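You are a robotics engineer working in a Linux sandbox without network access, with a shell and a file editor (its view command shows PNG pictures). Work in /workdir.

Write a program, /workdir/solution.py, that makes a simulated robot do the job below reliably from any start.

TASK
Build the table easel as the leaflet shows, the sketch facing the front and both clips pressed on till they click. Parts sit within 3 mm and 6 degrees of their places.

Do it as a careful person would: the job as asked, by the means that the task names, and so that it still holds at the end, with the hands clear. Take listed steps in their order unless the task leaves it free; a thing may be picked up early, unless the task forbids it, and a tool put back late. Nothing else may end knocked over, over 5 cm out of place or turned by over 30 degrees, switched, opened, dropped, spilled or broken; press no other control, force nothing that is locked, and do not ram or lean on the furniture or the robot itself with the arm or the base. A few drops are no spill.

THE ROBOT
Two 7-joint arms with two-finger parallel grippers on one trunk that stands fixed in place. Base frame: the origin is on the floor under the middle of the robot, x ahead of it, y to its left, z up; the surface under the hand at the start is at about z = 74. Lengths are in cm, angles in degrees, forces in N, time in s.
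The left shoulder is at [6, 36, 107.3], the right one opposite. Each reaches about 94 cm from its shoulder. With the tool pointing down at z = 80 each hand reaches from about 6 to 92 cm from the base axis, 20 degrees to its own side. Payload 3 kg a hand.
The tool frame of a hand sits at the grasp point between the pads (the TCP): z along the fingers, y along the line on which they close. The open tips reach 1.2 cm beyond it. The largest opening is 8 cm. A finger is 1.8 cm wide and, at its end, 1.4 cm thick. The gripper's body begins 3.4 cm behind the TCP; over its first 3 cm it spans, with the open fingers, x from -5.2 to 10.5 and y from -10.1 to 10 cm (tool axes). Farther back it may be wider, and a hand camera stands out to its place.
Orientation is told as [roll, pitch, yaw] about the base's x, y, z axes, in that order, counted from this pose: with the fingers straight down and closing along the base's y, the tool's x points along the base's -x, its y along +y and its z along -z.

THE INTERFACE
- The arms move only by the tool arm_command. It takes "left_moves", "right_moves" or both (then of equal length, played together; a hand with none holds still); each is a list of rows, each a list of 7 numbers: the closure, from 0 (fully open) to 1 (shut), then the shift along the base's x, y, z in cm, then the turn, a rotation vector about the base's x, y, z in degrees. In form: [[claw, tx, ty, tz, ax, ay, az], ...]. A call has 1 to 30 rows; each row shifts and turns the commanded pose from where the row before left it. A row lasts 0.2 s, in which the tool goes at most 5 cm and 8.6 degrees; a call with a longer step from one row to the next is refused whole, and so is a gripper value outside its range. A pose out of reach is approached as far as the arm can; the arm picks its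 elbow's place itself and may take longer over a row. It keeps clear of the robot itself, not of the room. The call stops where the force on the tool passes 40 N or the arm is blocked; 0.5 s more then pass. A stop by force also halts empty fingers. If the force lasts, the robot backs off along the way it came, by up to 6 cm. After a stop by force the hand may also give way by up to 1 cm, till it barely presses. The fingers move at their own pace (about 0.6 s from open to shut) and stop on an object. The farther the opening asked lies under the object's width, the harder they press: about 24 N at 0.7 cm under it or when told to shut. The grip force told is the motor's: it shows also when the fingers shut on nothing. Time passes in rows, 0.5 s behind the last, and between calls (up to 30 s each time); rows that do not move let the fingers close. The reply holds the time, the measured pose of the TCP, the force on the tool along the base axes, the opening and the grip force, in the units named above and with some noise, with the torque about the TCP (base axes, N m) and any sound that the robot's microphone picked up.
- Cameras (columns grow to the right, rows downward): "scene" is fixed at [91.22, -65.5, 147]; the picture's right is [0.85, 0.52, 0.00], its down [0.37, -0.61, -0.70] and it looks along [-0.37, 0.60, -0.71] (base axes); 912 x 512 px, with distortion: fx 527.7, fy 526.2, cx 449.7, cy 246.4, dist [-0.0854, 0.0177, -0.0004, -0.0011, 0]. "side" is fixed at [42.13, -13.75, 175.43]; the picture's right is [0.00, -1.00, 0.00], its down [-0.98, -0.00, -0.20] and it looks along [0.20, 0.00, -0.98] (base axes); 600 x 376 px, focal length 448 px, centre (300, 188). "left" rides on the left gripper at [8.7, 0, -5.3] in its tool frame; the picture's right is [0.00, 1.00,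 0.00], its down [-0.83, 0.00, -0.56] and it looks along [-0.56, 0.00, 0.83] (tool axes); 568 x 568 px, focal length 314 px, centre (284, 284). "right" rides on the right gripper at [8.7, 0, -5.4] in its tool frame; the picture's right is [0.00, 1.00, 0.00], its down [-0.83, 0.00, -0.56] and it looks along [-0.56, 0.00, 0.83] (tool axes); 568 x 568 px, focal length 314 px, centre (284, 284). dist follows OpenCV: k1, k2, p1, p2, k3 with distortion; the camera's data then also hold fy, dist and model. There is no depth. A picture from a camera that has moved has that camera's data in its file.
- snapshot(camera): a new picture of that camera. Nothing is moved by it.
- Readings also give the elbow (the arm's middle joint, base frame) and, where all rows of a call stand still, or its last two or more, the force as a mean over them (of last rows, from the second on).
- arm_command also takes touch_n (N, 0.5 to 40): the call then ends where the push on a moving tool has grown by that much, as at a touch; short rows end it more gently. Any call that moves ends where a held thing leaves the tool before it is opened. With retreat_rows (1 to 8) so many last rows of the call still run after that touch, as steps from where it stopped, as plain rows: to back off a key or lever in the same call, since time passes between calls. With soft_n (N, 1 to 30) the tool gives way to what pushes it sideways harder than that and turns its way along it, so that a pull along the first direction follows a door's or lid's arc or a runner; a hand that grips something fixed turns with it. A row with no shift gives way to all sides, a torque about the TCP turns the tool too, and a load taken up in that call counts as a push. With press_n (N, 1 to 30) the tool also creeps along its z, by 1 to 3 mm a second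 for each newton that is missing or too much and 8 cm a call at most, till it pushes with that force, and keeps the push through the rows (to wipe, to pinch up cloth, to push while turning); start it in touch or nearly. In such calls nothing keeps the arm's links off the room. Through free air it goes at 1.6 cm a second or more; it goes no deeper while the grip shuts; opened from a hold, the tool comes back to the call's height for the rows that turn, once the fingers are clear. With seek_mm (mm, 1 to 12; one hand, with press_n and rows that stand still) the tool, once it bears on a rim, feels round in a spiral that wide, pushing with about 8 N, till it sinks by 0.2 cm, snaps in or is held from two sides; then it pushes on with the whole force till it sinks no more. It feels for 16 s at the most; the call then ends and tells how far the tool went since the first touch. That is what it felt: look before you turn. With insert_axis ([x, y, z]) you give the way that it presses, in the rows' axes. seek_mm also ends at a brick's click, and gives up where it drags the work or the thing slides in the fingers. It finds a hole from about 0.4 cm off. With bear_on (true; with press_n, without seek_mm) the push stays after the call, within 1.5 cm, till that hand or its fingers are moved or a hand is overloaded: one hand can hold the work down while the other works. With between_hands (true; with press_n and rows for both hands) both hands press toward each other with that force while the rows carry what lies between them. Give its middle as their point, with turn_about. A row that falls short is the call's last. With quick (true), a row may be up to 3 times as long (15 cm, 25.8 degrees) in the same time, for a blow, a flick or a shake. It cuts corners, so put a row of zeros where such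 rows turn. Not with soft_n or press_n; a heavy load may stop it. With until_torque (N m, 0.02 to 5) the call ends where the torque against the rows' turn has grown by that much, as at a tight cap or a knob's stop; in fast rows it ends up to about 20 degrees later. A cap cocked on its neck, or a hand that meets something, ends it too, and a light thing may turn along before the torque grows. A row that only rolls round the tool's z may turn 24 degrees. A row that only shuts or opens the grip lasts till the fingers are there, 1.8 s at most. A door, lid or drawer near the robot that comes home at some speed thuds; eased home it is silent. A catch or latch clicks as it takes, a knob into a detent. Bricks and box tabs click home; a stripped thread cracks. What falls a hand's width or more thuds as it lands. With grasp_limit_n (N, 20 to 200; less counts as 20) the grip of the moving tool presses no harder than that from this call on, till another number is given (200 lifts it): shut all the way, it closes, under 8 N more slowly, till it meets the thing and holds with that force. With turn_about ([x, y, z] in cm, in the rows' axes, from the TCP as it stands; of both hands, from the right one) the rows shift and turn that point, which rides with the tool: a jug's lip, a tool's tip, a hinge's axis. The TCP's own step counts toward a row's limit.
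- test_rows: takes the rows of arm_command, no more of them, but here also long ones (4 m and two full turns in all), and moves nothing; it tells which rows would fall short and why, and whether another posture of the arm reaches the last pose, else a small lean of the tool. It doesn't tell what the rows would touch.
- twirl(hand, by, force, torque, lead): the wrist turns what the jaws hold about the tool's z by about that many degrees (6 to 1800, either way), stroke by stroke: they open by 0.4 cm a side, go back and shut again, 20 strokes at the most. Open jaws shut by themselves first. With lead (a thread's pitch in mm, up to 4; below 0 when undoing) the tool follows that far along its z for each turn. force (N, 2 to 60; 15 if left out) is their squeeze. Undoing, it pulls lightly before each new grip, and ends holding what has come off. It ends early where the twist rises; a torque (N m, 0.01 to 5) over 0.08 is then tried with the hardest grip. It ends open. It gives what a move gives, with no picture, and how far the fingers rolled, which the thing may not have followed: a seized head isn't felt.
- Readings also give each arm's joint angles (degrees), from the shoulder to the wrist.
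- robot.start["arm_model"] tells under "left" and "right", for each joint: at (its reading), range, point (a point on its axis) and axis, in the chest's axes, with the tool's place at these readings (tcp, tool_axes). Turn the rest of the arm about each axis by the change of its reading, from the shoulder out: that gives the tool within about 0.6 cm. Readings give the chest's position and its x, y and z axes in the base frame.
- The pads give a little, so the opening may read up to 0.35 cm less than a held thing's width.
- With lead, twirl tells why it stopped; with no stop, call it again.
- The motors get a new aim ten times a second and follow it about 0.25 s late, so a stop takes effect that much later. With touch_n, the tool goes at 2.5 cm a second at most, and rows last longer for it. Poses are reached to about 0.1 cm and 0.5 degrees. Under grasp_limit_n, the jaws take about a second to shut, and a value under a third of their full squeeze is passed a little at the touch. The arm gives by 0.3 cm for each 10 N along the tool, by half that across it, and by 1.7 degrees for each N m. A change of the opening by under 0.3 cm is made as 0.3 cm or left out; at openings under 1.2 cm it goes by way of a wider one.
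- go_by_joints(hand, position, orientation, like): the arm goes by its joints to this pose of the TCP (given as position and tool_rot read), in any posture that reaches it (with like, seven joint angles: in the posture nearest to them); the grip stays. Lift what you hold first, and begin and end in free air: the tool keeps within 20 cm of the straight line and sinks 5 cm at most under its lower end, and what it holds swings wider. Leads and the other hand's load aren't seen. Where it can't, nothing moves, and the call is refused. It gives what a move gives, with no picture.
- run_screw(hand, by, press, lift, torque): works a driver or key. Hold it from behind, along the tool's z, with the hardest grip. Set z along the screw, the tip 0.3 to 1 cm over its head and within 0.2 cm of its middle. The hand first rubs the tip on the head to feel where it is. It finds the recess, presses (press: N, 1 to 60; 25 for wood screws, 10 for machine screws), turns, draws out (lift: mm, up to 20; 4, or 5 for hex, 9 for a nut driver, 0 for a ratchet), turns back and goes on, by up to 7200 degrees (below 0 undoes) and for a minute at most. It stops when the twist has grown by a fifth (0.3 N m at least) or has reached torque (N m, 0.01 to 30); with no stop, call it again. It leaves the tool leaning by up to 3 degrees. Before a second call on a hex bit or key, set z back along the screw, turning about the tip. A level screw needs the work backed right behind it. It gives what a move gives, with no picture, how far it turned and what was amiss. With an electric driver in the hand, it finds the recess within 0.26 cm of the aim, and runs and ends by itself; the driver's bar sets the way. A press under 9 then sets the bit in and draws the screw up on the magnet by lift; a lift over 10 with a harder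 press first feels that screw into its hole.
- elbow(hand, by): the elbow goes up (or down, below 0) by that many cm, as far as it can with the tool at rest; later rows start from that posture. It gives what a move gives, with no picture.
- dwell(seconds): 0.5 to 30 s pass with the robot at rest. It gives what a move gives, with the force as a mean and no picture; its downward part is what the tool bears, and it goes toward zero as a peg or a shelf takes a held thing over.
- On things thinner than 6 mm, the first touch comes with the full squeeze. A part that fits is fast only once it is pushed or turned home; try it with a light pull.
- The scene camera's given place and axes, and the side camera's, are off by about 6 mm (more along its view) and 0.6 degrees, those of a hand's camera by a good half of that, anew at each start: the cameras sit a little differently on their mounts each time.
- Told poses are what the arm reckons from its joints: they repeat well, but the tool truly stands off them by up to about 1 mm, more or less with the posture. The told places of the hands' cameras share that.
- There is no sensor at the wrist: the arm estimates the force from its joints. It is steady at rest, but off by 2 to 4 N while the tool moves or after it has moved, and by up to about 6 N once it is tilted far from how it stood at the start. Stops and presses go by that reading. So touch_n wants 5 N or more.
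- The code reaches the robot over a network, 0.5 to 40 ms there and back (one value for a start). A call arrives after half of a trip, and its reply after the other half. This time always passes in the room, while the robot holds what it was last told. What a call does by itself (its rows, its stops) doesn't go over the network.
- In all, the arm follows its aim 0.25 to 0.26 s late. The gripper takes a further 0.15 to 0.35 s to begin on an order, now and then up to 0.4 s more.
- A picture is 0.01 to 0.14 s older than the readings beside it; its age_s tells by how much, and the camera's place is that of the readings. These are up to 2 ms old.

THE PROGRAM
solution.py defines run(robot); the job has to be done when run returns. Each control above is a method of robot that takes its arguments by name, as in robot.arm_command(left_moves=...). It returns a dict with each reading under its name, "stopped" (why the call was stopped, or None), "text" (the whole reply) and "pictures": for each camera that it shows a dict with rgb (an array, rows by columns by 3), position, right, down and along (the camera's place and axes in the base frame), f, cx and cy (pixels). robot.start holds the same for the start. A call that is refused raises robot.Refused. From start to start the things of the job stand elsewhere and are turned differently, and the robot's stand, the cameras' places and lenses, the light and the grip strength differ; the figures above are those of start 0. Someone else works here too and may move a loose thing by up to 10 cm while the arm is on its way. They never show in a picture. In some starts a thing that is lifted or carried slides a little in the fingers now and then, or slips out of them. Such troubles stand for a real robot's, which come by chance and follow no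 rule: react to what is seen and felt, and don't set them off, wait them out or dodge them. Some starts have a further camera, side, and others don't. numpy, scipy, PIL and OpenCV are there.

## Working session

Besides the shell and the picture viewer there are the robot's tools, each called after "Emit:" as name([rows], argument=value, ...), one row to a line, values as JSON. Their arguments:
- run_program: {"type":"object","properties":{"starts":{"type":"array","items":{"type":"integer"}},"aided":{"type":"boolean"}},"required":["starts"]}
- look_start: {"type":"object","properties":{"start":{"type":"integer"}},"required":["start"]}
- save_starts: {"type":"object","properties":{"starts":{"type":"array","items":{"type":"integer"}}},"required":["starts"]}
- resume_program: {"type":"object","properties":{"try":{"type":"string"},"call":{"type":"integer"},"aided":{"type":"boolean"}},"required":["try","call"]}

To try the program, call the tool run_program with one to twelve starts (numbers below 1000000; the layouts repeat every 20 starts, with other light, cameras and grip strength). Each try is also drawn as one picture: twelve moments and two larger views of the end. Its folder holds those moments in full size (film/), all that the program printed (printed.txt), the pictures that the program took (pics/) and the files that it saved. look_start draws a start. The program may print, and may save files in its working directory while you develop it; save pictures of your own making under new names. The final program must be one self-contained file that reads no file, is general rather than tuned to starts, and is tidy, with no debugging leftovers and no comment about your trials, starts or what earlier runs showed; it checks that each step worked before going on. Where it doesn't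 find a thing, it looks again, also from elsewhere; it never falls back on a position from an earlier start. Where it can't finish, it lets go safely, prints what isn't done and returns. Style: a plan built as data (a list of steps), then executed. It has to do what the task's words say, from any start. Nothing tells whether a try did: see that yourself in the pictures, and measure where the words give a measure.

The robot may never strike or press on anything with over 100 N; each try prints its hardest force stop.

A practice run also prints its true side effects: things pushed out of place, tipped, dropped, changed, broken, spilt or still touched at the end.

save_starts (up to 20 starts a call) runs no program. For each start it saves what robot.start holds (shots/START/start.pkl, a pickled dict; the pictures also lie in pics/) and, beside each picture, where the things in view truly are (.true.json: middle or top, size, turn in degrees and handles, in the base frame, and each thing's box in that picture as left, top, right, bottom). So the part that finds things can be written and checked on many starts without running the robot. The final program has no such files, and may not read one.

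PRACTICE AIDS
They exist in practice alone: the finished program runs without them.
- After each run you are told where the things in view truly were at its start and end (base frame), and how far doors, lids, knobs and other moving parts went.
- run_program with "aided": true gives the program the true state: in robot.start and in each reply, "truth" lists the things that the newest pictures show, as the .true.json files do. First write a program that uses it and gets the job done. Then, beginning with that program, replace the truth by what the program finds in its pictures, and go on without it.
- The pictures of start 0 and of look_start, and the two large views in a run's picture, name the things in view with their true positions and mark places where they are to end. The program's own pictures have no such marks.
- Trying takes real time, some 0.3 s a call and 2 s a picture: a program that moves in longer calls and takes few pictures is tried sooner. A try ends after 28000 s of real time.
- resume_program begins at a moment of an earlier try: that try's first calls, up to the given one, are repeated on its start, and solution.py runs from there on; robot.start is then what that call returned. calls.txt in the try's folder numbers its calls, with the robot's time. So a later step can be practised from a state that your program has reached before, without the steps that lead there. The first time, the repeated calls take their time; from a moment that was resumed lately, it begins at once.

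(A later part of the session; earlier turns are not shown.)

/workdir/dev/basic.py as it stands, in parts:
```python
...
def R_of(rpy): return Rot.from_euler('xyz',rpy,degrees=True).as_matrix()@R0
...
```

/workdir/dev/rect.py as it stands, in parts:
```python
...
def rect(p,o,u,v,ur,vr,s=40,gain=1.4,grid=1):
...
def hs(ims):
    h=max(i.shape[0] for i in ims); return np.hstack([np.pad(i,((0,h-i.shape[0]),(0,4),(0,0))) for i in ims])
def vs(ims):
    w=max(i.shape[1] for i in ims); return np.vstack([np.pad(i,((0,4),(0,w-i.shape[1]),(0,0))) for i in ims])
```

View /workdir/tmp/a.png

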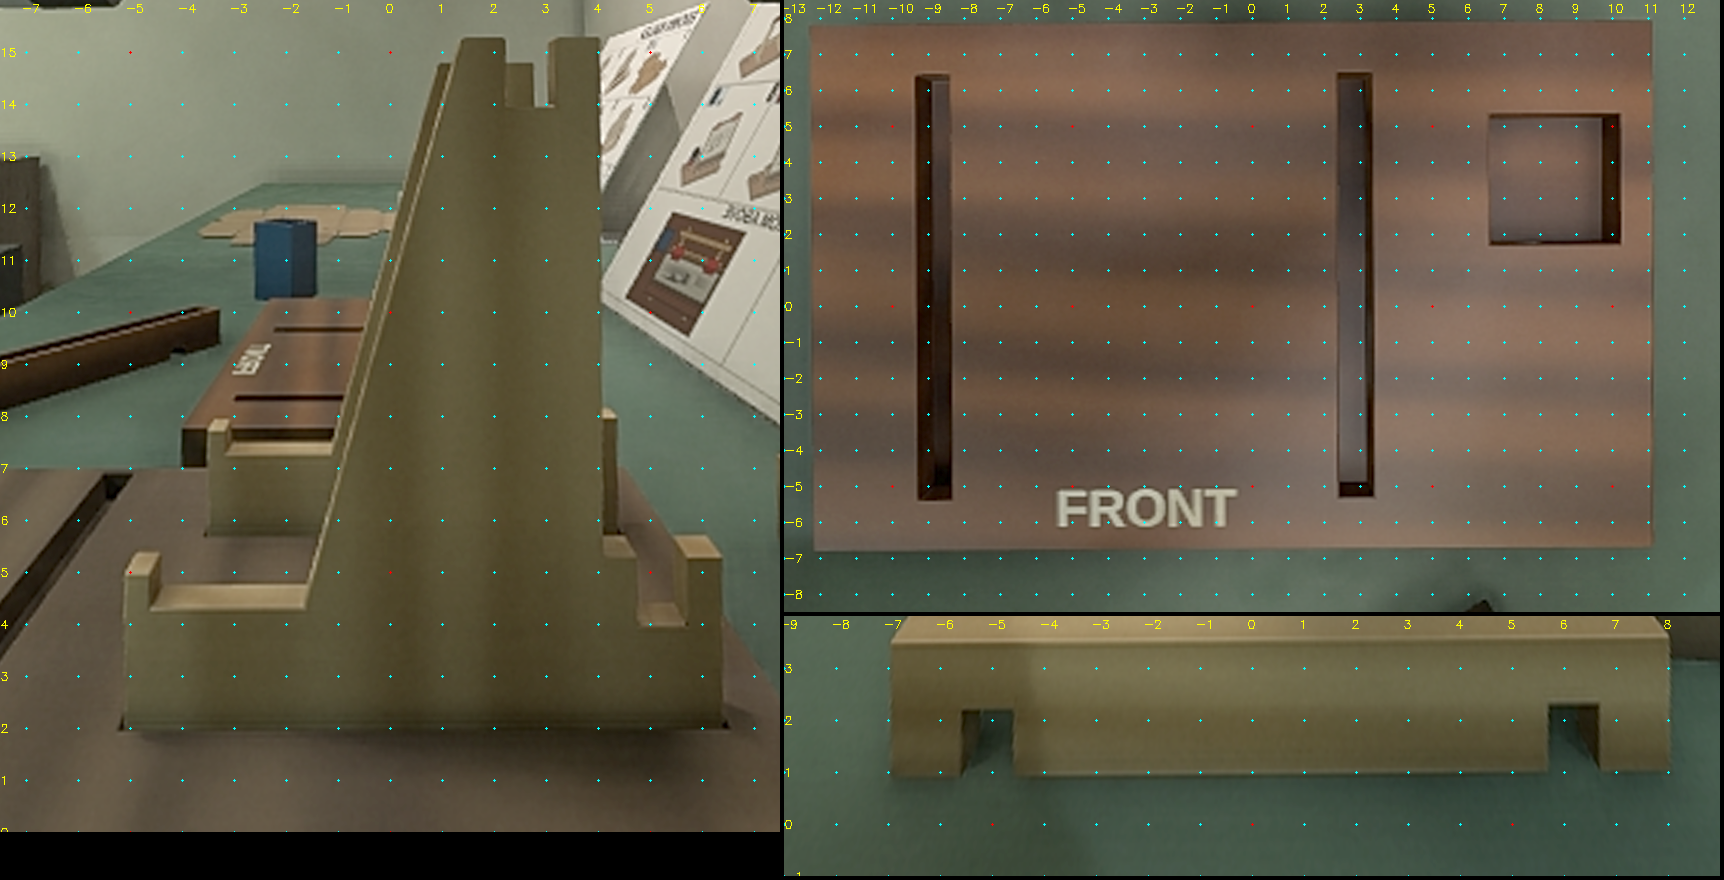

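```bash
cd /workdir; mkdir -p src; cat > src/a_geometry.py <<'E'
"""Builds the table easel: sides, rails, ledge, board, clips and cup, in the leaflet's order.

The hand cameras find the parts by colour, then fit the edges of their models. Every part is
measured again in the fingers, against its seat, before it is put in, and checked afterwards.
Lengths are in cm and poses are 4 x 4 matrices.
"""
import itertools

import cv2
import numpy as np
from scipy.spatial import cKDTree
from scipy.spatial.transform import Rotation

# ---------------------------------------------------------------------------- poses

X, Y, Z = np.eye(3)
TOOL_DOWN = np.diag([-1.0, 1.0, -1.0])


def pose(position=(0, 0, 0), axes=np.eye(3)):
    result = np.eye(4)
    result[:3, :3], result[:3, 3] = axes, position
    return result


def turn(axis, degrees):
    return Rotation.from_rotvec(np.radians(degrees) * np.asarray(axis, float)).as_matrix()


def inverse(frame):
    return pose(-frame[:3, :3].T @ frame[:3, 3], frame[:3, :3].T)


def apply(frame, points):
    return np.asarray(points, float) @ frame[:3, :3].T + frame[:3, 3]


def shifted(frame, shift):
    return pose(frame[:3, 3] + shift, frame[:3, :3])


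def from_twist(twist):
    """Pose from a shift and a rotation vector in radians."""
    return pose(twist[:3], Rotation.from_rotvec(twist[3:]).as_matrix())


def to_twist(frame):
    return np.r_[frame[:3, 3], Rotation.from_matrix(frame[:3, :3]).as_rotvec()]


def difference(a, b):
    """Distance in cm and angle in degrees between two poses."""
    twist = to_twist(inverse(a) @ b)
    return np.linalg.norm(twist[:3]), np.degrees(np.linalg.norm(twist[3:]))


def unit(vector):
    return vector / np.maximum(np.linalg.norm(vector, axis=-1, keepdims=True), 1e-9)


# ---------------------------------------------------------------------------- solids

BLOCK_EDGES = [(i, i | bit) for bit in (1, 2, 4) for i in range(8) if not i & bit]
BLOCK_FACES = [[i for i in range(8) if bool(i & bit) == far] for bit in (4, 2, 1) for far in (False, True)]


def block(x, y, z):
    """The eight corners of a box with the given ranges."""
    return np.array(list(itertools.product(x, y, z)), float)


def taper(x, y, z, top_x=None, top_y=None):
    """A block whose second z face has other ranges than its first."""
    corners = block(x, y, z)
    corners[1::2] = block(top_x or x, top_y or y, z)[1::2]
    return corners


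def carved(x, y, height, pockets):
    """Blocks of a slab with pockets, each given as (x range, y range, height of its floor)."""
    blocks = []
    cuts = sorted({*x, *(v for pocket in pockets for v in pocket[0])})
    for strip in zip(cuts, cuts[1:]):
        start = y[0]
        for _, span, floor in sorted((p for p in pockets if p[0][0] < np.mean(strip) < p[0][1]),
                                     key=lambda p: p[1]):
            blocks += [block(strip, (start, span[0]), (0, height)), block(strip, span, (0, floor))]
            start = span[1]
        blocks.append(block(strip, (start, y[1]), (0, height)))
    return [b for b in blocks if np.ptp(b, axis=0).min() > 1e-6]


def around(middle, width):
    return middle - width / 2, middle + width / 2


class Solid:
    """A union of convex blocks."""

    def __init__(self, blocks):
        self.blocks = np.array(blocks)
        faces = self.blocks[:, BLOCK_FACES]
        normals = unit(np.cross(faces[:, :, 3] - faces[:, :, 0], faces[:, :, 2] - faces[:, :, 1]))
        outward = faces.mean(2) - self.blocks.mean(1)[:, None]
        self.normals = normals * np.sign((normals * outward).sum(-1, keepdims=True))
        self.offsets = (self.normals * faces.mean(2)).sum(-1)
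        self.corners = self.blocks.reshape(-1, 3)
        self.low, self.high = self.corners.min(0), self.corners.max(0)
        self.middle = (self.low + self.high) / 2
        self.radius = np.linalg.norm(self.high - self.low) / 2

    def distance(self, points):
        """A lower bound of each point's distance from the solid, negative inside."""
        beyond = np.asarray(points) @ self.normals.reshape(-1, 3).T - self.offsets.ravel()
        return beyond.reshape(*beyond.shape[:-1], -1, 6).max(-1).min(-1)

    def hit(self, origin, rays):
        """Where each ray first enters the solid, in lengths of that ray."""
        slope = rays @ self.normals.reshape(-1, 3).T
        slope[np.abs(slope) < 1e-9] = 1e-9
        at = (self.offsets.ravel() - self.normals.reshape(-1, 3) @ origin) / slope
        enter = np.where(slope < 0, at, -np.inf).reshape(len(rays), -1, 6).max(-1)
        leave = np.where(slope > 0, at, np.inf).reshape(len(rays), -1, 6).min(-1)
        return np.where((leave - enter > 5e-4) & (enter > 0), enter, np.inf).min(-1)

    def skin(self, spacing):
        """Points on the outer surface and their normals."""
        points, normals = [], []
        for corners, face_normals in zip(self.blocks, self.normals):
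            for face, normal in zip(BLOCK_FACES, face_normals):
                a, b, c, d = corners[face]
                u, v = ((np.arange(n) + 0.5) / n for n in
                        np.ceil(np.linalg.norm([b - a, c - a], axis=1) / spacing))
                u, v = (w.reshape(-1, 1) for w in np.meshgrid(u, v))
                grid = (a * (1 - u) + b * u) * (1 - v) + (c * (1 - u) + d * u) * v
                grid = grid[self.distance(grid + 0.01 * normal) > 0]
                points.append(grid)
                normals.append(np.tile(normal, (len(grid), 1)))
        return np.vstack(points), np.vstack(normals)

    def creases(self):
        """The straight edges of the surface, as pairs of ends."""
        angles = (np.arange(16) + 0.3) * np.pi / 8
        lines = {}
        for corners in self.blocks:
            for i, j in BLOCK_EDGES:
                way = unit(corners[j] - corners[i])
                length = np.linalg.norm(corners[j] - corners[i])
                cuts = np.unique(np.clip((self.corners - corners[i]) @ way, 0, length).round(5))
                u = unit(np.cross(way, np.eye(3)[np.abs(way).argmin()]))
                ring = 0.01 * (np.outer(np.cos(angles), u) + np.outer(np.sin(angles), np.cross(way, u)))
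                for a, b in zip(cuts, cuts[1:]):
                    inside = (self.distance(corners[i] + way * (a + b) / 2 + ring) < 0).sum()
                    if inside not in (0, 7, 8, 9, 16):
                        at = corners[i] @ way
                        key = tuple(np.r_[way, corners[i] - at * way].round(4) + 0.0)
                        lines.setdefault(key, []).append([at + a, at + b])
        edges = []
        for key, spans in lines.items():
            merged = []
            for a, b in sorted(spans):
                if merged and a <= merged[-1][1] + 1e-3:
                    merged[-1][1] = max(merged[-1][1], b)
                else:
                    merged.append([a, b])
            edges += [np.array(key[3:]) + np.outer(span, key[:3]) for span in merged]
        return np.array(edges)

    def outline(self, spacing):
        """Points along all edges and over the faces, for clearance tests."""
        edges = [np.linspace(a, b, int(np.linalg.norm(b - a) / spacing) + 2) for a, b in self.creases()]
        return np.vstack(edges + [self.skin(2 * spacing)[0]])


def flipped(blocks, height):
    return [b[[1, 0, 3, 2, 5, 4, 7, 6]] * (1, 1, -1) + (0, 0, height) for b in blocks]


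def mirrored(blocks):
    return blocks + [b[[2, 3, 0, 1, 6, 7, 4, 5]] * (1, -1, 1) for b in blocks]
E
cat > src/b_parts.py <<'E'


# ---------------------------------------------------------------------------- the kit

class Kind:
    """A sort of part. Its origin is under its middle; x runs to the easel's right, y to its back."""

    def __init__(self, name, colour, blocks, symmetry=1):
        self.name, self.colour, self.solid = name, colour, Solid(blocks)
        self.edges = self.solid.creases()
        self.skin, self.skin_normals = self.solid.skin(0.5)
        self.outline = self.solid.outline(0.5)
        self.twins = [pose(axes=turn(Z, 360 * i / symmetry)) for i in range(symmetry)]


THICK = around(0, 0.9)
BASE = Kind("base", "red wood", carved(around(0, 24), around(0, 15), 2.0, [
    (around(-8.5, 1.02), around(0, 12.12), 0.6),
    (around(3.5, 1.02), around(0, 12.12), 0.6),
    (around(9.0, 3.72), around(3.0, 3.72), 0.8)]))
SIDE = Kind("side", "pale wood", [
    block(THICK, (-6, -5.5), (0, 4.25)),
    block(THICK, (-5.5, 3.6), (0, 3.5)),
    taper(THICK, (-2.35, 3.6), (3.5, 13.6), top_y=(0.4, 3.6)),
    taper(THICK, (0.4, 1.66), (13.6, 15), top_y=(0.78, 1.66)),
    block(THICK, (2.68, 3.6), (13.6, 15)),
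    block(THICK, (3.6, 4.32), (0, 4.6)),
    block(THICK, (4.32, 5.34), (0, 3.2)),
    block(THICK, (5.34, 6), (0, 4.6))])
RAIL = Kind("rail", "pale wood", flipped(carved(around(0, 16), THICK, 2.8, [
    (around(x, 1.02), THICK, 1.4) for x in (-6, 6)]), 2.8), symmetry=2)
LEDGE = Kind("ledge", "red wood", flipped(carved(around(0, 19), around(0, 2.9), 1.4, [
    (around(x, 1.02), around(0, 2.9), 0.9) for x in (-6, 6)]), 1.4)
    + [b + (0, 0, 1.4) for b in carved(around(0, 19), (-1.45, 0.7), 0.9, [
        (around(0, 18.3), (-1.15, 0.4), 0.0)])])
BOARD = Kind("board", "brown wood", carved(around(0, 19), around(0, 0.6), 15.5, [
    (around(x, 3.12), around(0, 0.6), 15.0) for x in (-5.5, 5.5)]))
CLIP = Kind("clip", "red", flipped(carved(around(0, 3), around(0, 1.3), 2.6, [
    (around(0, 3), around(0, 0.68), 0.6)]), 2.6), symmetry=2)
CUP = Kind("cup", "blue", carved(around(0, 3.6), around(0, 3.6), 6.0, [
    (around(0, 3.1), around(0, 3.1), 0.3)]), symmetry=4)
RACK = Kind("rack", "dark wood", carved(around(0, 17), around(0, 25), 1.8, [
    *((around(x, 1.1), around(5, 12.2), 0.6) for x in (-4, 4)),
    *((around(0, 16.2), around(y, 1.1), 0.8) for y in (-5, -10))]))
HOLDER = Kind("holder", "dark wood", carved(around(0, 20), around(0, 12), 2.0, [
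    (around(0, 19.2), around(4, 0.8), 0.5)]) + [block(around(0, 14), around(-3.2, 0.6), (2, 4))])
E
cat > tmp/m.py <<'E'
import sys; sys.path.insert(0,'dev')
from rect import *
from basic import R_of
import glob
for f in ['runs/003_start1/log.pkl','runs/005_start1/log.pkl']:
  for p in pickle.load(open(f,'rb')):
    if p['tag'].startswith('hand'): continue
    R=R_of(p['rot']); print(p['arm'],(R.T@(p['position']-p['tcp'])).round(2),(R.T@p['along']).round(4),(R.T@p['right']).round(4),p['age_s'],p['f'])
for s in range(0,20,4):
    d=pickle.load(open(f'shots/{s}/start.pkl','rb'))
    for h in('left','right'):
        p=d['pictures'][h];R=R_of(d[h+'_tool_rot']); print(s,h,(R.T@(p['position']-d[h+'_position'])).round(2),(R.T@p['along']).round(4),p['f'],p.get('dist'))
E
python3 tmp/m.py
```

```text
left [ 8.63 -0.01 -5.34] [-5.618e-01 -5.000e-04  8.273e-01] [-4.e-04  1.e+00  4.e-04] 0.053 314.4
left [ 8.62  0.01 -5.37] [-0.5613 -0.0012  0.8276] [-1.e-03  1.e+00  8.e-04] 0.034 314.4
left [ 8.63 -0.02 -5.37] [-0.561   0.0009  0.8279] [ 4.e-04  1.e+00 -9.e-04] 0.049 314.4
left [ 8.64 -0.04 -5.36] [-0.5621  0.0031  0.827 ] [ 9.0e-04  1.0e+00 -3.2e-03] 0.054 314.4
left [ 8.68 -0.01 -5.37] [-0.5627  0.0014  0.8266] [ 2.0e-04  1.0e+00 -1.6e-03] 0.026 314.4
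left [ 8.65 -0.   -5.39] [-5.624e-01  2.000e-04  8.268e-01] [-1.0000e-03  1.0001e+00 -8.0000e-04] 0.023 314.4
left [ 8.66 -0.   -5.35] [-5.621e-01  6.000e-04  8.271e-01] [-3.e-04  1.e+00 -7.e-04] 0.047 314.4
left [ 8.68  0.   -5.36] [-0.5631 -0.      0.8264] [-6.e-04  1.e+00 -3.e-04] 0.037 314.4
left [ 8.69 -0.03 -5.38] [-5.631e-01  6.000e-04  8.264e-01] [ 6.e-04  1.e+00 -2.e-04] 0.042 314.4
left [ 8.67  0.   -5.37] [-0.5632  0.001   0.8264] [ 2.0e-04  1.0e+00 -1.2e-03] 0.022 314.4
left [ 8.64 -0.01 -5.38] [-0.5621  0.0016  0.8271] [-4.0e-04  1.0e+00 -2.2e-03] 0.037 314.4
right [ 8.61  0.02 -5.37] [-5.630e-01 -3.000e-04  8.265e-01] [-1.7e-03  1.0e+00 -8.0e-04] 0.047 314.4
right [ 8.59 -0.01 -5.41] [-0.5622  0.0015  0.827 ] [ 0.      1.     -0.0017] 0.052 314.4
right [ 8.69 -0.02 -5.43] [-0.5631  0.0017  0.8264] [ 5.0e-04  1.0e+00 -1.7e-03] 0.035 314.4
right [ 8.68 -0.02 -5.41] [-5.640e-01  7.000e-04  8.259e-01] [ 7.e-04  1.e+00 -4.e-04] 0.051 314.4
right [ 8.65 -0.02 -5.42] [-0.5627 -0.0014  0.8266] [-5.000e-04  9.999e-01  1.500e-03] 0.023 314.4
right [ 8.63 -0.01 -5.41] [-5.629e-01  5.000e-04  8.265e-01] [-3.e-04  1.e+00 -9.e-04] 0.042 314.4
right [ 8.65 -0.05 -5.43] [-0.563   0.0012  0.8264] [-2.0e-04  1.0e+00 -1.7e-03] 0.046 314.4
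right [ 8.68  0.05 -5.4 ] [-0.5612 -0.0009  0.8277] [-3.e-04  1.e+00  9.e-04] 0.048 314.4
left [ 8.62 -0.01 -5.36] [-5.616e-01  2.000e-04  8.273e-01] [ 1.e-04  1.e+00 -2.e-04] 0.035 314.4
left [ 8.64 -0.02 -5.37] [-0.5613  0.0016  0.8276] [ 6.0e-04  1.0e+00 -1.5e-03] 0.051 314.4
left [ 8.64 -0.02 -5.36] [-0.5637  0.0012  0.826 ] [ 2.0e-04  1.0e+00 -1.5e-03] 0.031 314.4
right [ 8.63 -0.02 -5.41] [-5.635e-01  3.000e-04  8.261e-01] [-1.000e-04  9.999e-01 -4.000e-04] 0.041 314.4
0 left [ 8.66 -0.   -5.37] [-5.634e-01  4.000e-04  8.262e-01] 314.4 None
0 right [ 8.63 -0.02 -5.43] [-5.630e-01  1.000e-04  8.264e-01] 314.4 None
4 left [ 8.66  0.04 -5.4 ] [-5.627e-01 -2.000e-04  8.266e-01] 314.4 None
4 right [ 8.7   0.04 -5.41] [-0.5626  0.0011  0.8267] 314.4 None
8 left [ 8.69  0.01 -5.38] [-5.627e-01 -1.000e-04  8.266e-01] 314.4 None
8 right [ 8.63 -0.07 -5.41] [-5.631e-01 -6.000e-04  8.264e-01] 314.4 None
12 left [ 8.64 -0.03 -5.4 ] [-0.561   0.0009  0.8279] 314.4 None
12 right [ 8.72  0.   -5.4 ] [-5.620e-01  2.000e-04  8.271e-01] 314.4 None
16 left [ 8.64 -0.02 -5.39] [-5.610e-01  8.000e-04  8.278e-01] 314.4 None
16 right [ 8.63  0.02 -5.42] [-0.5606  0.0012  0.8281] 314.4 None
```

```bash
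cd /workdir; cat > src/d_fit.py <<'E'


# ---------------------------------------------------------------------------- fitting edges

class Unknown:
    """A small motion of something about a frame, with the spread expected of it."""

    def __init__(self, frame, shift, degrees):
        self.frame = frame
        self.spread = np.r_[np.broadcast_to(shift, 3), np.radians(np.broadcast_to(degrees, 3))]
        self.twist = np.zeros(6)

    def motion(self):
        return self.frame @ from_twist(self.twist) @ inverse(self.frame)


def on_table(thing, shift, degrees):
    return Unknown(pose(thing.middle()), (shift, shift, 0.05), (0.15, 0.15, degrees))


def in_fingers(shift, degrees):
    return Unknown(np.eye(4), (shift, 0.04, shift), (0.6, degrees, 0.6))


def loose(thing, shift, degrees):
    return Unknown(pose(thing.middle(), thing.pose[:3, :3]), shift, degrees)


class Fit:
    """Moves things, and if asked the cameras, till their edges lie on those of the pictures.

    `unknowns` maps each thing, hand (for its camera's mount) or view (for the arm's error in
    that picture) to an Unknown. Things that ride on another one name it in `carried`.
    """

    def __init__(self, views, unknowns, scene, carried=None):
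        self.views, self.unknowns, self.carried = views, unknowns, carried or {}
        self.things = [key for key in unknowns if isinstance(key, Thing)]
        self.things += [thing for thing in self.carried if thing not in unknowns]
        self.scene = list(dict.fromkeys(self.things + list(scene)))
        self.columns = {key: slice(6 * i, 6 * i + 6) for i, key in enumerate(unknowns)}
        self.spread = np.concatenate([u.spread for u in unknowns.values()])

    def motion(self, key):
        return self.unknowns[key].motion() if key in self.unknowns else np.eye(4)

    def frames(self, view):
        """The tool's frame and the world's, as this view's camera has them."""
        tool = inverse(self.motion(view.hand) @ view.hand.mount)
        return tool, tool @ inverse(view.tool @ self.motion(view))

    def seen_pose(self, thing, view):
        tool, world = self.frames(view)
        if thing.hand is view.hand:
            return tool @ self.motion(thing) @ thing.in_hand
        return world @ self.motion(self.carried.get(thing)) @ self.motion(thing) @ thing.pose

    def slopes(self, thing, view, points, pull):
        """How each unknown moves the picture of these points along `pull`."""
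        tool, world = self.frames(view)
        held = thing.hand is view.hand
        movers = [(thing, tool if held else world, 1), (view.hand, tool, -1)]
        if not held:
            movers += [(view, tool, -1), (self.carried.get(thing), world, 1)]
        slopes = np.zeros((len(points), len(self.spread)))
        for key, parent, sign in movers:
            if key in self.unknowns:
                frame = parent @ self.unknowns[key].frame
                arm = points - apply(frame, self.unknowns[key].twist[:3])
                slopes[:, self.columns[key]] = sign * np.c_[pull @ frame[:3, :3],
                                                            np.cross(arm, pull) @ frame[:3, :3]]
        return slopes

    def visible(self, view, points):
        """Which of these points, given in the camera's frame, nothing known hides."""
        clear = np.ones(len(points), bool)
        hiders = [(t.kind.solid, self.seen_pose(t, view)) for t in self.scene]
        for solid, frame in hiders + [(view.fingers, self.frames(view)[0])]:
            centre = apply(frame, solid.middle)
            near = clear & (np.linalg.norm(np.cross(unit(points), centre), axis=1) < solid.radius)
            if near.any():
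                clear[near] = solid.hit(inverse(frame)[:3, 3], points[near] @ frame[:3, :3]) > 0.997
        return clear

    def samples(self, view, thing, spacing):
        """Visible points on a thing's edges: place, pixel, edge normal in the picture, edge number."""
        ends = apply(self.seen_pose(thing, view), thing.kind.edges)
        numbers = np.flatnonzero(ends[:, :, 2].max(1) > 2)
        ends = ends[numbers]
        lengths = np.linalg.norm(np.diff(view.project(ends), axis=1)[:, 0], axis=1)
        counts = np.clip((lengths - 2) / spacing, 0, 60).round().astype(int)
        edge = np.repeat(np.arange(len(ends)), counts)
        part = (np.arange(len(edge)) - np.repeat(counts.cumsum() - counts, counts) + 1) / (counts[edge] + 1)
        way = ends[edge, 1] - ends[edge, 0]
        points = ends[edge, 0] + part[:, None] * way
        pixels = view.project(points)
        along = unit(view.project(points + 1e-3 * way) - pixels)
        keep = (points[:, 2] > 2) & view.contains(pixels)
        keep[keep] = self.visible(view, points[keep])
        return points[keep], pixels[keep], along[keep] @ [[0, 1], [-1, 0]], numbers[edge[keep]]

    def measure(self, reach, spacing, apart):
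        """For every edge point: its slopes, and the offsets and strengths of the picture's edges near it."""
        rows = []
        for view in self.views:
            for thing in self.things:
                points, pixels, normals, edges = self.samples(view, thing, spacing)
                keep = uncrowded(pixels, normals, apart)
                points, pixels, normals, edges = points[keep], pixels[keep], normals[keep], edges[keep]
                if len(points) < 3:
                    continue
                pull = np.c_[normals, -(normals * points[:, :2]).sum(1) / points[:, 2]] * view.f / points[:, 2:]
                frame = self.seen_pose(thing, view)
                inside = [np.isfinite(thing.kind.solid.hit(
                    inverse(frame)[:3, 3], view.rays(pixels + side * normals) @ frame[:3, :3])) for side in (-2, 2)]
                offsets, strengths = view.edges_near(pixels, normals, reach, thing.kind.colour, inside)
                rows.append(dict(view=view, thing=thing, pixels=pixels, normals=normals, edges=edges,
                                 offsets=offsets, strengths=strengths, scale=np.linalg.norm(pull, axis=1),
                                 slopes=self.slopes(thing, view, points, pull)))
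        self.rows = rows
        if not rows:
            return None
        return [np.concatenate([row[name] for row in rows]) for name in ("slopes", "offsets", "strengths")]

    def twists(self):
        return np.concatenate([u.twist for u in self.unknowns.values()])

    def step(self, change):
        for key, unknown in self.unknowns.items():
            unknown.twist = unknown.twist + change[self.columns[key]]

    def settle(self, data, change, widths):
        """Robust least squares from `change` on, each point drawn to its best edge nearby."""
        slopes, offsets, strengths = data
        rows, twists = np.arange(len(slopes)), self.twists()
        for width in widths:
            misses = offsets - (slopes @ change)[:, None]
            weights = strengths * np.exp(-0.5 * (misses / width) ** 2)
            best = weights.argmax(1)
            weight = weights[rows, best] / max(width, 1.0) ** 2
            normal = (slopes.T * weight) @ slopes + np.diag(self.spread ** -2)
            change = np.linalg.solve(normal, slopes.T @ (weight * offsets[rows, best]) - twists / self.spread ** 2)
        self.normal = normal
        return change, weights[rows, best].sum() - 0.5 * (((twists + change) / self.spread) ** 2).sum()

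    def search(self, reach):
        """Tries many motions within the expected spread and takes the best."""
        data = self.measure(reach, 7, 0)
        if data is None:
            return self
        slopes, offsets, strengths = data
        width = max(1.5, reach / 9)
        table = (strengths[:, :, None] * np.exp(
            -0.5 * ((offsets[:, :, None] - np.arange(-reach - 1, reach + 2)) / width) ** 2)).max(1)
        table[:, [0, -1]] = 0
        trials = np.random.default_rng(0).normal(size=(2500, len(self.spread))) * self.spread
        trials[0] = 0
        cells = np.clip(np.rint(trials @ slopes.T) + reach + 1, 0, 2 * reach + 2).astype(int)
        scores = table[np.arange(len(table)), cells].sum(1)
        seeds = trials[np.r_[0, np.argsort(-scores)[:14]]]
        widths = np.geomspace(1.5 * width, 1.1, 8)
        self.step(max((self.settle(data, seed, widths) for seed in seeds), key=lambda found: found[1])[0])
        return self

    def refine(self, rounds=((6, 2.5), (4, 1.2))):
        for reach, width in rounds:
            data = self.measure(reach, 4, 3.5)
            if data is not None:
                self.step(self.settle(data, np.zeros(len(self.spread)), np.geomspace(width, 0.8, 5))[0])
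        return self

    def support(self):
        """For each thing, the share of its edge points that the pictures confirm, and their number."""
        self.measure(4, 4, 3.5)
        result = {}
        for thing in self.things:
            found = [(row["strengths"] * (np.abs(row["offsets"]) < 1.2)).max(1) > 0.25
                     for row in self.rows if row["thing"] is thing]
            found = np.concatenate(found) if found else np.zeros(0)
            result[thing] = (found.sum() / max(len(found), 1), len(found))
        return result

    def commit(self):
        for thing in self.things:
            if thing.hand:
                thing.in_hand = self.motion(thing) @ thing.in_hand
            else:
                thing.pose = self.motion(self.carried.get(thing)) @ self.motion(thing) @ thing.pose
        for key, unknown in self.unknowns.items():
            if isinstance(key, View):
                key.tool = key.tool @ unknown.motion()
            elif not isinstance(key, Thing):
                key.mount = unknown.motion() @ key.mount
            unknown.twist = np.zeros(6)
        return self


def uncrowded(pixels, normals, apart):
    """Leaves out the points that have another, parallel edge so near that the two blur together."""
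    keep = np.ones(len(pixels), bool)
    if apart and len(pixels):
        i, j = cKDTree(pixels).query_pairs(apart + 1.5, output_type="ndarray").T
        across = np.abs(((pixels[i] - pixels[j]) * normals[i]).sum(1))
        crowded = (np.abs((normals[i] * normals[j]).sum(1)) > 0.9) & (across > 0.7) & (across < apart)
        keep[i[crowded]] = keep[j[crowded]] = False
    return keep
E
cat > src/c_view.py <<'E'


# ---------------------------------------------------------------------------- things and pictures

class Thing:
    """One part and where it is believed to be."""

    def __init__(self, kind, frame):
        self.kind, self.pose = kind, frame
        self.hand = self.in_hand = None

    def middle(self):
        return apply(self.pose, self.kind.solid.middle)


def finger_blocks(gap, margin=0.0):
    y, m = gap / 2, margin
    return mirrored([block((-0.9 - m, 0.9 + m), (y - m, y + 1.4 + m), (-1.0 - m, 1.2 + m)),
                     taper((-1.05 - m, 1.05 + m), (y + 1.0 - m, y + 2.6 + m), (-3.6, -1.0),
                           top_x=(-0.9 - m, 0.9 + m), top_y=(y + 0.6 - m, y + 1.5 + m))])


class View:
    """A picture from a hand's camera."""

    def __init__(self, picture, hand, gap):
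        self.hand, self.f = hand, picture["f"]
        self.centre = np.array([picture["cx"], picture["cy"]]) - 0.5
        self.rgb = np.asarray(picture["rgb"], np.float32)
        axes = Rotation.from_matrix(np.c_[picture["right"], picture["down"], picture["along"]]).as_matrix()
        self.tool = pose(picture["position"], axes) @ inverse(hand.told_mount)
        self.fingers = Solid(finger_blocks(gap, 0.12) + [block((-2.2, 2.4), (-11, 11), (-6, -3.2))])

    def camera(self):
        return self.tool @ self.hand.mount

    def project(self, points):
        return self.centre + self.f * points[..., :2] / np.maximum(points[..., 2:], 0.5)

    def rays(self, pixels):
        return np.concatenate([(pixels - self.centre) / self.f, np.ones_like(pixels[..., :1])], axis=-1)

    def contains(self, pixels, border=5):
        return ((pixels > border) & (pixels < np.array(self.rgb.shape[1::-1]) - 1 - border)).all(-1)

    def likeness(self, colour):
        return np.ones(self.rgb.shape[:2], np.float32)

    def edges_near(self, pixels, normals, reach, colour, inside):
        """The offsets and strengths of the strongest edges on the line across each point."""
        steps = np.arange(-reach - 3, reach + 4)
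        lines = pixels[:, None] + steps[:, None] * normals[:, None]
        along = (normals @ [[0, 1], [-1, 0]])[:, None]
        profile = sum(sample(self.rgb, lines + k * along) for k in (-1.5, 0, 1.5)) / 3
        slope = np.linalg.norm(profile[:, 3:-1] - profile[:, 1:-3], axis=-1)
        before, here, after = slope[:, :-2], slope[:, 1:-1], slope[:, 2:]
        peak = (here >= before) & (here > after) & self.contains(lines[:, 3:-3], 1)
        offsets = steps[3:-3] + 0.5 * (before - after) / np.minimum(before - 2 * here + after, -1e-3) * peak
        contrast = (here / (8 + 0.08 * np.linalg.norm(profile[:, 3:-3], axis=-1))) ** 2
        like = sample(self.likeness(colour), lines)
        strengths = peak * contrast / (1 + contrast)
        for side, within in zip((like[:, :-6] + like[:, 1:-5], like[:, 5:-1] + like[:, 6:]), inside):
            strengths = strengths * np.where(within[:, None], 0.3 + 0.35 * side, 1 - 0.15 * side)
        best = np.argsort(-strengths, axis=1)[:, :3 + reach // 4]
        return np.take_along_axis(offsets, best, 1), np.take_along_axis(strengths, best, 1)


def sample(image, pixels):
    """The image's values at a two-dimensional array of pixel places."""
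    return cv2.remap(image, pixels.astype(np.float32), None, cv2.INTER_LINEAR)
E
cat > dev/build.sh <<'E'
#!/bin/bash
cat /workdir/src/[a-z]_*.py > /workdir/dev/easel.py
E
chmod +x dev/build.sh; dev/build.sh
cat > dev/tools.py <<'E'
import sys,pickle; sys.path.insert(0,'/workdir/dev')
from easel import *
import easel
class FakeHand:
    def __init__(s,n):
        s.name=n; s.told_mount=pose((8.66,0,-5.37 if n=='left' else -5.41),np.c_[Y,unit(np.array([-.8268,0,-.5625])),unit(np.array([-.5625,0,.8268]))]); s.mount=s.told_mount.copy()
KINDS={'easel base':BASE,'easel side':SIDE,'cross rail':RAIL,'pencil ledge':LEDGE,'drawing board':BOARD,'stump cup':CUP,'board clip':CLIP,'slotted rack':RACK,'board holder':HOLDER}
def truth_things(tr):
    out=[]
    for t in tr:
        if t['name'] in KINDS:
            k=KINDS[t['name']]; R=turn(Z,t['yaw'])@turn(X,t['tilt'])
            out.append(Thing(k,pose(np.array(t['centre'])-R@k.solid.middle,R)))
    return out
def overlay(view,things,scale=1,gain=1.3,crop=None,fit=None):
    im=np.clip(255*(view.rgb/255.)**(1/gain),0,255).astype(np.uint8)[:,:,::-1]
    im=cv2.resize(im,None,fx=scale,fy=scale,interpolation=cv2.INTER_CUBIC)
    f=fit or Fit([view],{t:loose(t,1,1) for t in things},things) if things else None
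    for t in things:
        pts,px,n,e=f.samples(view,t,3.5)
        for p in px:
            q=((p+.5)*scale-.5).round().astype(int); im[q[1],q[0]]=(255,255,0)
            if scale>=2: im[q[1]:q[1]+2,q[0]:q[0]+2]=(255,255,0)
    if crop is not None: im=im[int(crop[1]*scale):int(crop[3]*scale),int(crop[0]*scale):int(crop[2]*scale)]
    return cv2.rotate(im,cv2.ROTATE_180)
def grid(ims,cols,out='/workdir/tmp/a.png'):
    h=max(i.shape[0] for i in ims); w=max(i.shape[1] for i in ims)
    ims=[np.pad(i,((0,h-i.shape[0]),(0,w-i.shape[1]),(0,0))) for i in ims]
    while len(ims)%cols: ims.append(np.zeros_like(ims[0]))
    cv2.imwrite(out,np.vstack([np.hstack(ims[i:i+cols]) for i in range(0,len(ims),cols)]))
def tw(T): t=to_twist(T); return np.r_[t[:3],np.degrees(t[3:])].round(3)
def yaw_of(T): return round(float(np.degrees(np.arctan2(T[1,0],T[0,0]))),2)
np.set_printoptions(suppress=True,linewidth=200)
E
cat > tmp/cal.py <<'E'
import sys,time; sys.path.insert(0,'dev')
from tools import *
L=pickle.load(open('runs/003_start1/log.pkl','rb')); L2=pickle.load(open('runs/005_start1/log.pkl','rb'))
H={n:FakeHand(n) for n in('left','right')}
things=truth_things(L[0]['truth']); print([t.kind.name for t in things])
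pics=L[:15]+L2[10:14]+[L[16]]
V=[View(p,H[p['arm']],8) for p in pics]
base=things[0]
t0=time.time()
for i,ts in((9,[base]),(13,[t for t in things if t.kind in(BASE,HOLDER)])):
    v=V[i]
    f=Fit([v],{v.hand:Unknown(pose(v.hand.mount[:3,3]),0.4,0.4),**{t:on_table(t,.03,.3) for t in ts}},things).search(25).refine(); print(f.support().values(),time.time()-t0); f.commit()
    print(tw(inverse(v.hand.told_mount)@v.hand.mount))
for it in range(3):
    U={h:Unknown(pose(h.mount[:3,3]),0.3,0.3) for h in H.values()}
    U.update({t:(on_table(t,.1,.5) if t.kind not in(BOARD,SIDE,CLIP) else loose(t,.1,.5)) for t in things})
    U.update({v:Unknown(np.eye(4),.04,.05) for v in V})
    f=Fit(V,U,things).refine(((8,4),(5,2)) if it<2 else ((4,1.2),)*2); print([(t.kind.name,round(a,2),b) for t,(a,b) in f.support().items()],time.time()-t0)
    if it==2:
        for v in V: print(v.hand.name,U[v].twist[:3].round(3),np.degrees(U[v].twist[3:]).round(3))
    f.commit()
    for h in H.values(): print(tw(inverse(h.told_mount)@h.mount))
for t in things: print(t.kind.name,t.middle().round(2),yaw_of(t.pose),t.pose[:2,2].round(3))
pickle.dump((H,[(t.kind.name,t.pose) for t in things],V),open('tmp/cal.pkl','wb'))
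grid([overlay(V[i],things) for i in (1,3,5,7,9,12,13,15,18)],3)
E
python3 tmp/cal.py
```

```text
['base', 'side', 'side', 'rail', 'rail', 'ledge', 'board', 'cup', 'clip', 'clip', 'rack']
dict_values([(np.float64(0.8997722095671982), 439)]) 0.049538373947143555
[-0.522 -0.308 -0.585  0.409 -0.138  0.122]
dict_values([(np.float64(0.8660714285714286), 224)]) 0.07245635986328125
[-0.024 -0.313  0.381  0.178 -0.762 -0.073]
[('base', np.float64(0.87), 4120), ('side', np.float64(0.93), 1057), ('side', np.float64(0.94), 917), ('rail', np.float64(0.96), 1314), ('rail', np.float64(0.97), 909), ('ledge', np.float64(0.65), 2748), ('board', np.float64(0.59), 1337), ('cup', np.float64(0.87), 558), ('clip', np.float64(0.89), 314), ('clip', np.float64(0.83), 338), ('rack', np.float64(0.95), 4269)] 2.0095245838165283
[-0.529 -0.457 -0.587  0.041 -0.106 -0.134]
[-0.294 -0.165  0.644  0.325 -0.135 -0.342]
[('base', np.float64(0.86), 4112), ('side', np.float64(0.93), 1052), ('side', np.float64(0.94), 923), ('rail', np.float64(0.95), 1307), ('rail', np.float64(0.98), 909), ('ledge', np.float64(0.64), 2753), ('board', np.float64(0.58), 1330), ('cup', np.float64(0.88), 570), ('clip', np.float64(0.88), 314), ('clip', np.float64(0.83), 339), ('rack', np.float64(0.95), 4260)] 3.9175033569335938
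[-0.555 -0.433 -0.595  0.064 -0.083 -0.129]
[-0.308 -0.15   0.638  0.339 -0.138 -0.332]
[('base', np.float64(0.86), 4105), ('side', np.float64(0.93), 1052), ('side', np.float64(0.95), 923), ('rail', np.float64(0.95), 1309), ('rail', np.float64(0.97), 904), ('ledge', np.float64(0.66), 2754), ('board', np.float64(0.58), 1326), ('cup', np.float64(0.88), 547), ('clip', np.float64(0.87), 314), ('clip', np.float64(0.84), 358), ('rack', np.float64(0.95), 4268)] 5.790465354919434
left [0.001 0.005 0.004] [ 0.    -0.001 -0.002]
left [0.002 0.001 0.003] [-0.011 -0.008  0.001]
left [0.007 0.002 0.001] [-0.007 -0.02   0.003]
left [-0.002  0.01   0.006] [0.014 0.006 0.004]
left [-0.002  0.002  0.004] [-0.002  0.005 -0.011]
left [ 0.001 -0.002 -0.   ] [-0.008  0.003 -0.004]
left [0.    0.001 0.003] [ 0.004 -0.014 -0.01 ]
left [-0.01   0.001  0.004] [-0.005  0.015 -0.008]
left [-0.004 -0.002  0.004] [-0.001  0.007 -0.009]
left [ 0.003  0.002 -0.   ] [-0.001  0.007  0.001]
left [0.003 0.001 0.002] [-0.01  -0.004  0.006]
right [-0.002 -0.003  0.001] [ 0.003 -0.008 -0.011]
right [-0.002 -0.003  0.007] [-0.006 -0.005  0.008]
right [-0.012  0.005  0.002] [0.006 0.019 0.014]
right [ 0.002  0.003 -0.008] [ 0.009  0.004 -0.018]
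left [-0.006 -0.007 -0.026] [ 0.027  0.043 -0.035]
left [ 0.003 -0.014 -0.026] [0.003 0.003 0.069]
left [ 0.004 -0.001  0.022] [-0.003 -0.041 -0.004]
right [ 0.006 -0.002 -0.002] [ 0.004 -0.018 -0.021]
right [ 0.007  0.    -0.   ] [-0.015  0.008  0.029]
[-0.555 -0.433 -0.596  0.058 -0.091 -0.13 ]
[-0.303 -0.144  0.633  0.356 -0.153 -0.324]
base [56.34  0.59 75.  ] -89.6 [-0.003 -0.002]
side [57.55 28.49 82.17] -89.83 [ 0.003 -0.003]
side [57.56 20.47 82.17] -90.11 [0.002 0.002]
rail [37.11 21.61 75.4 ] 84.69 [-0.006 -0.003]
rail [69.62 25.48 75.44] -85.78 [-0.011 -0.   ]
ledge [39.96 -0.1  75.21] 123.69 [0.005 0.003]
board [ 67.67 -26.44  82.3 ] -83.41 [-0.003 -0.001]
cup [ 48.75 -21.38  77.01] -60.64 [0.    0.004]
clip [ 60.04 -23.29  77.92] -83.51 [-0.015 -0.006]
clip [ 60.97 -31.21  77.9 ] -83.75 [-0.017 -0.001]
rack [52.56 24.5  74.92] -90.02 [-0.003 -0.002]
```

```bash
cd /workdir; cat > tmp/m.py <<'E'
import sys; sys.path.insert(0,'dev')
from tools import *
from rect import *
H,T,V=pickle.load(open('tmp/cal.pkl','rb'))
def P(v):
    c=v.camera(); return dict(position=c[:3,3],right=c[:3,0],down=c[:3,1],along=c[:3,2],f=v.f,cx=284,cy=284,rgb=v.rgb.astype(np.uint8))
def r(v,T,o,u,w,ur,vr,s,g=1.6,grid=1): return rect(P(V[v]),apply(T,o),T[:3,:3]@u,T[:3,:3]@w,ur,vr,s,g,grid)
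led=T[5][1]; 
a=r(15,led,[-9.5,0,0],Y,Z,(-2.5,2.5),(-.5,3),100,grid=.5)
a2=r(15,led,[9.5,0,0],Y,Z,(-2.5,2.5),(-.5,3),100,grid=.5)
b=r(17,led,[0,1.45,0],X,Z,(-10.2,10.2),(-.5,3),70)
c=r(8,led,[0,0,2.3],X,Y,(-10.2,10.2),(-2,2),70)
bd=T[6][1]
d=r(11,bd,[0,-.3,0],X,Z,(-10.2,10.2),(13,16.5),70)
cl=T[9][1]
e=r(18,cl,[1.5,0,0],Y,Z,(-1.5,1.5),(-1,3.2),100,grid=.5)
e2=r(14,cl,[1.5,0,0],Y,Z,(-1.5,1.5),(-1,3.2),100,grid=.5)
cv2.imwrite('tmp/a.png',vs([hs([a,a2,e,e2]),b,c,d]))
E
python3 tmp/m.py
```

```text
(no output)
```

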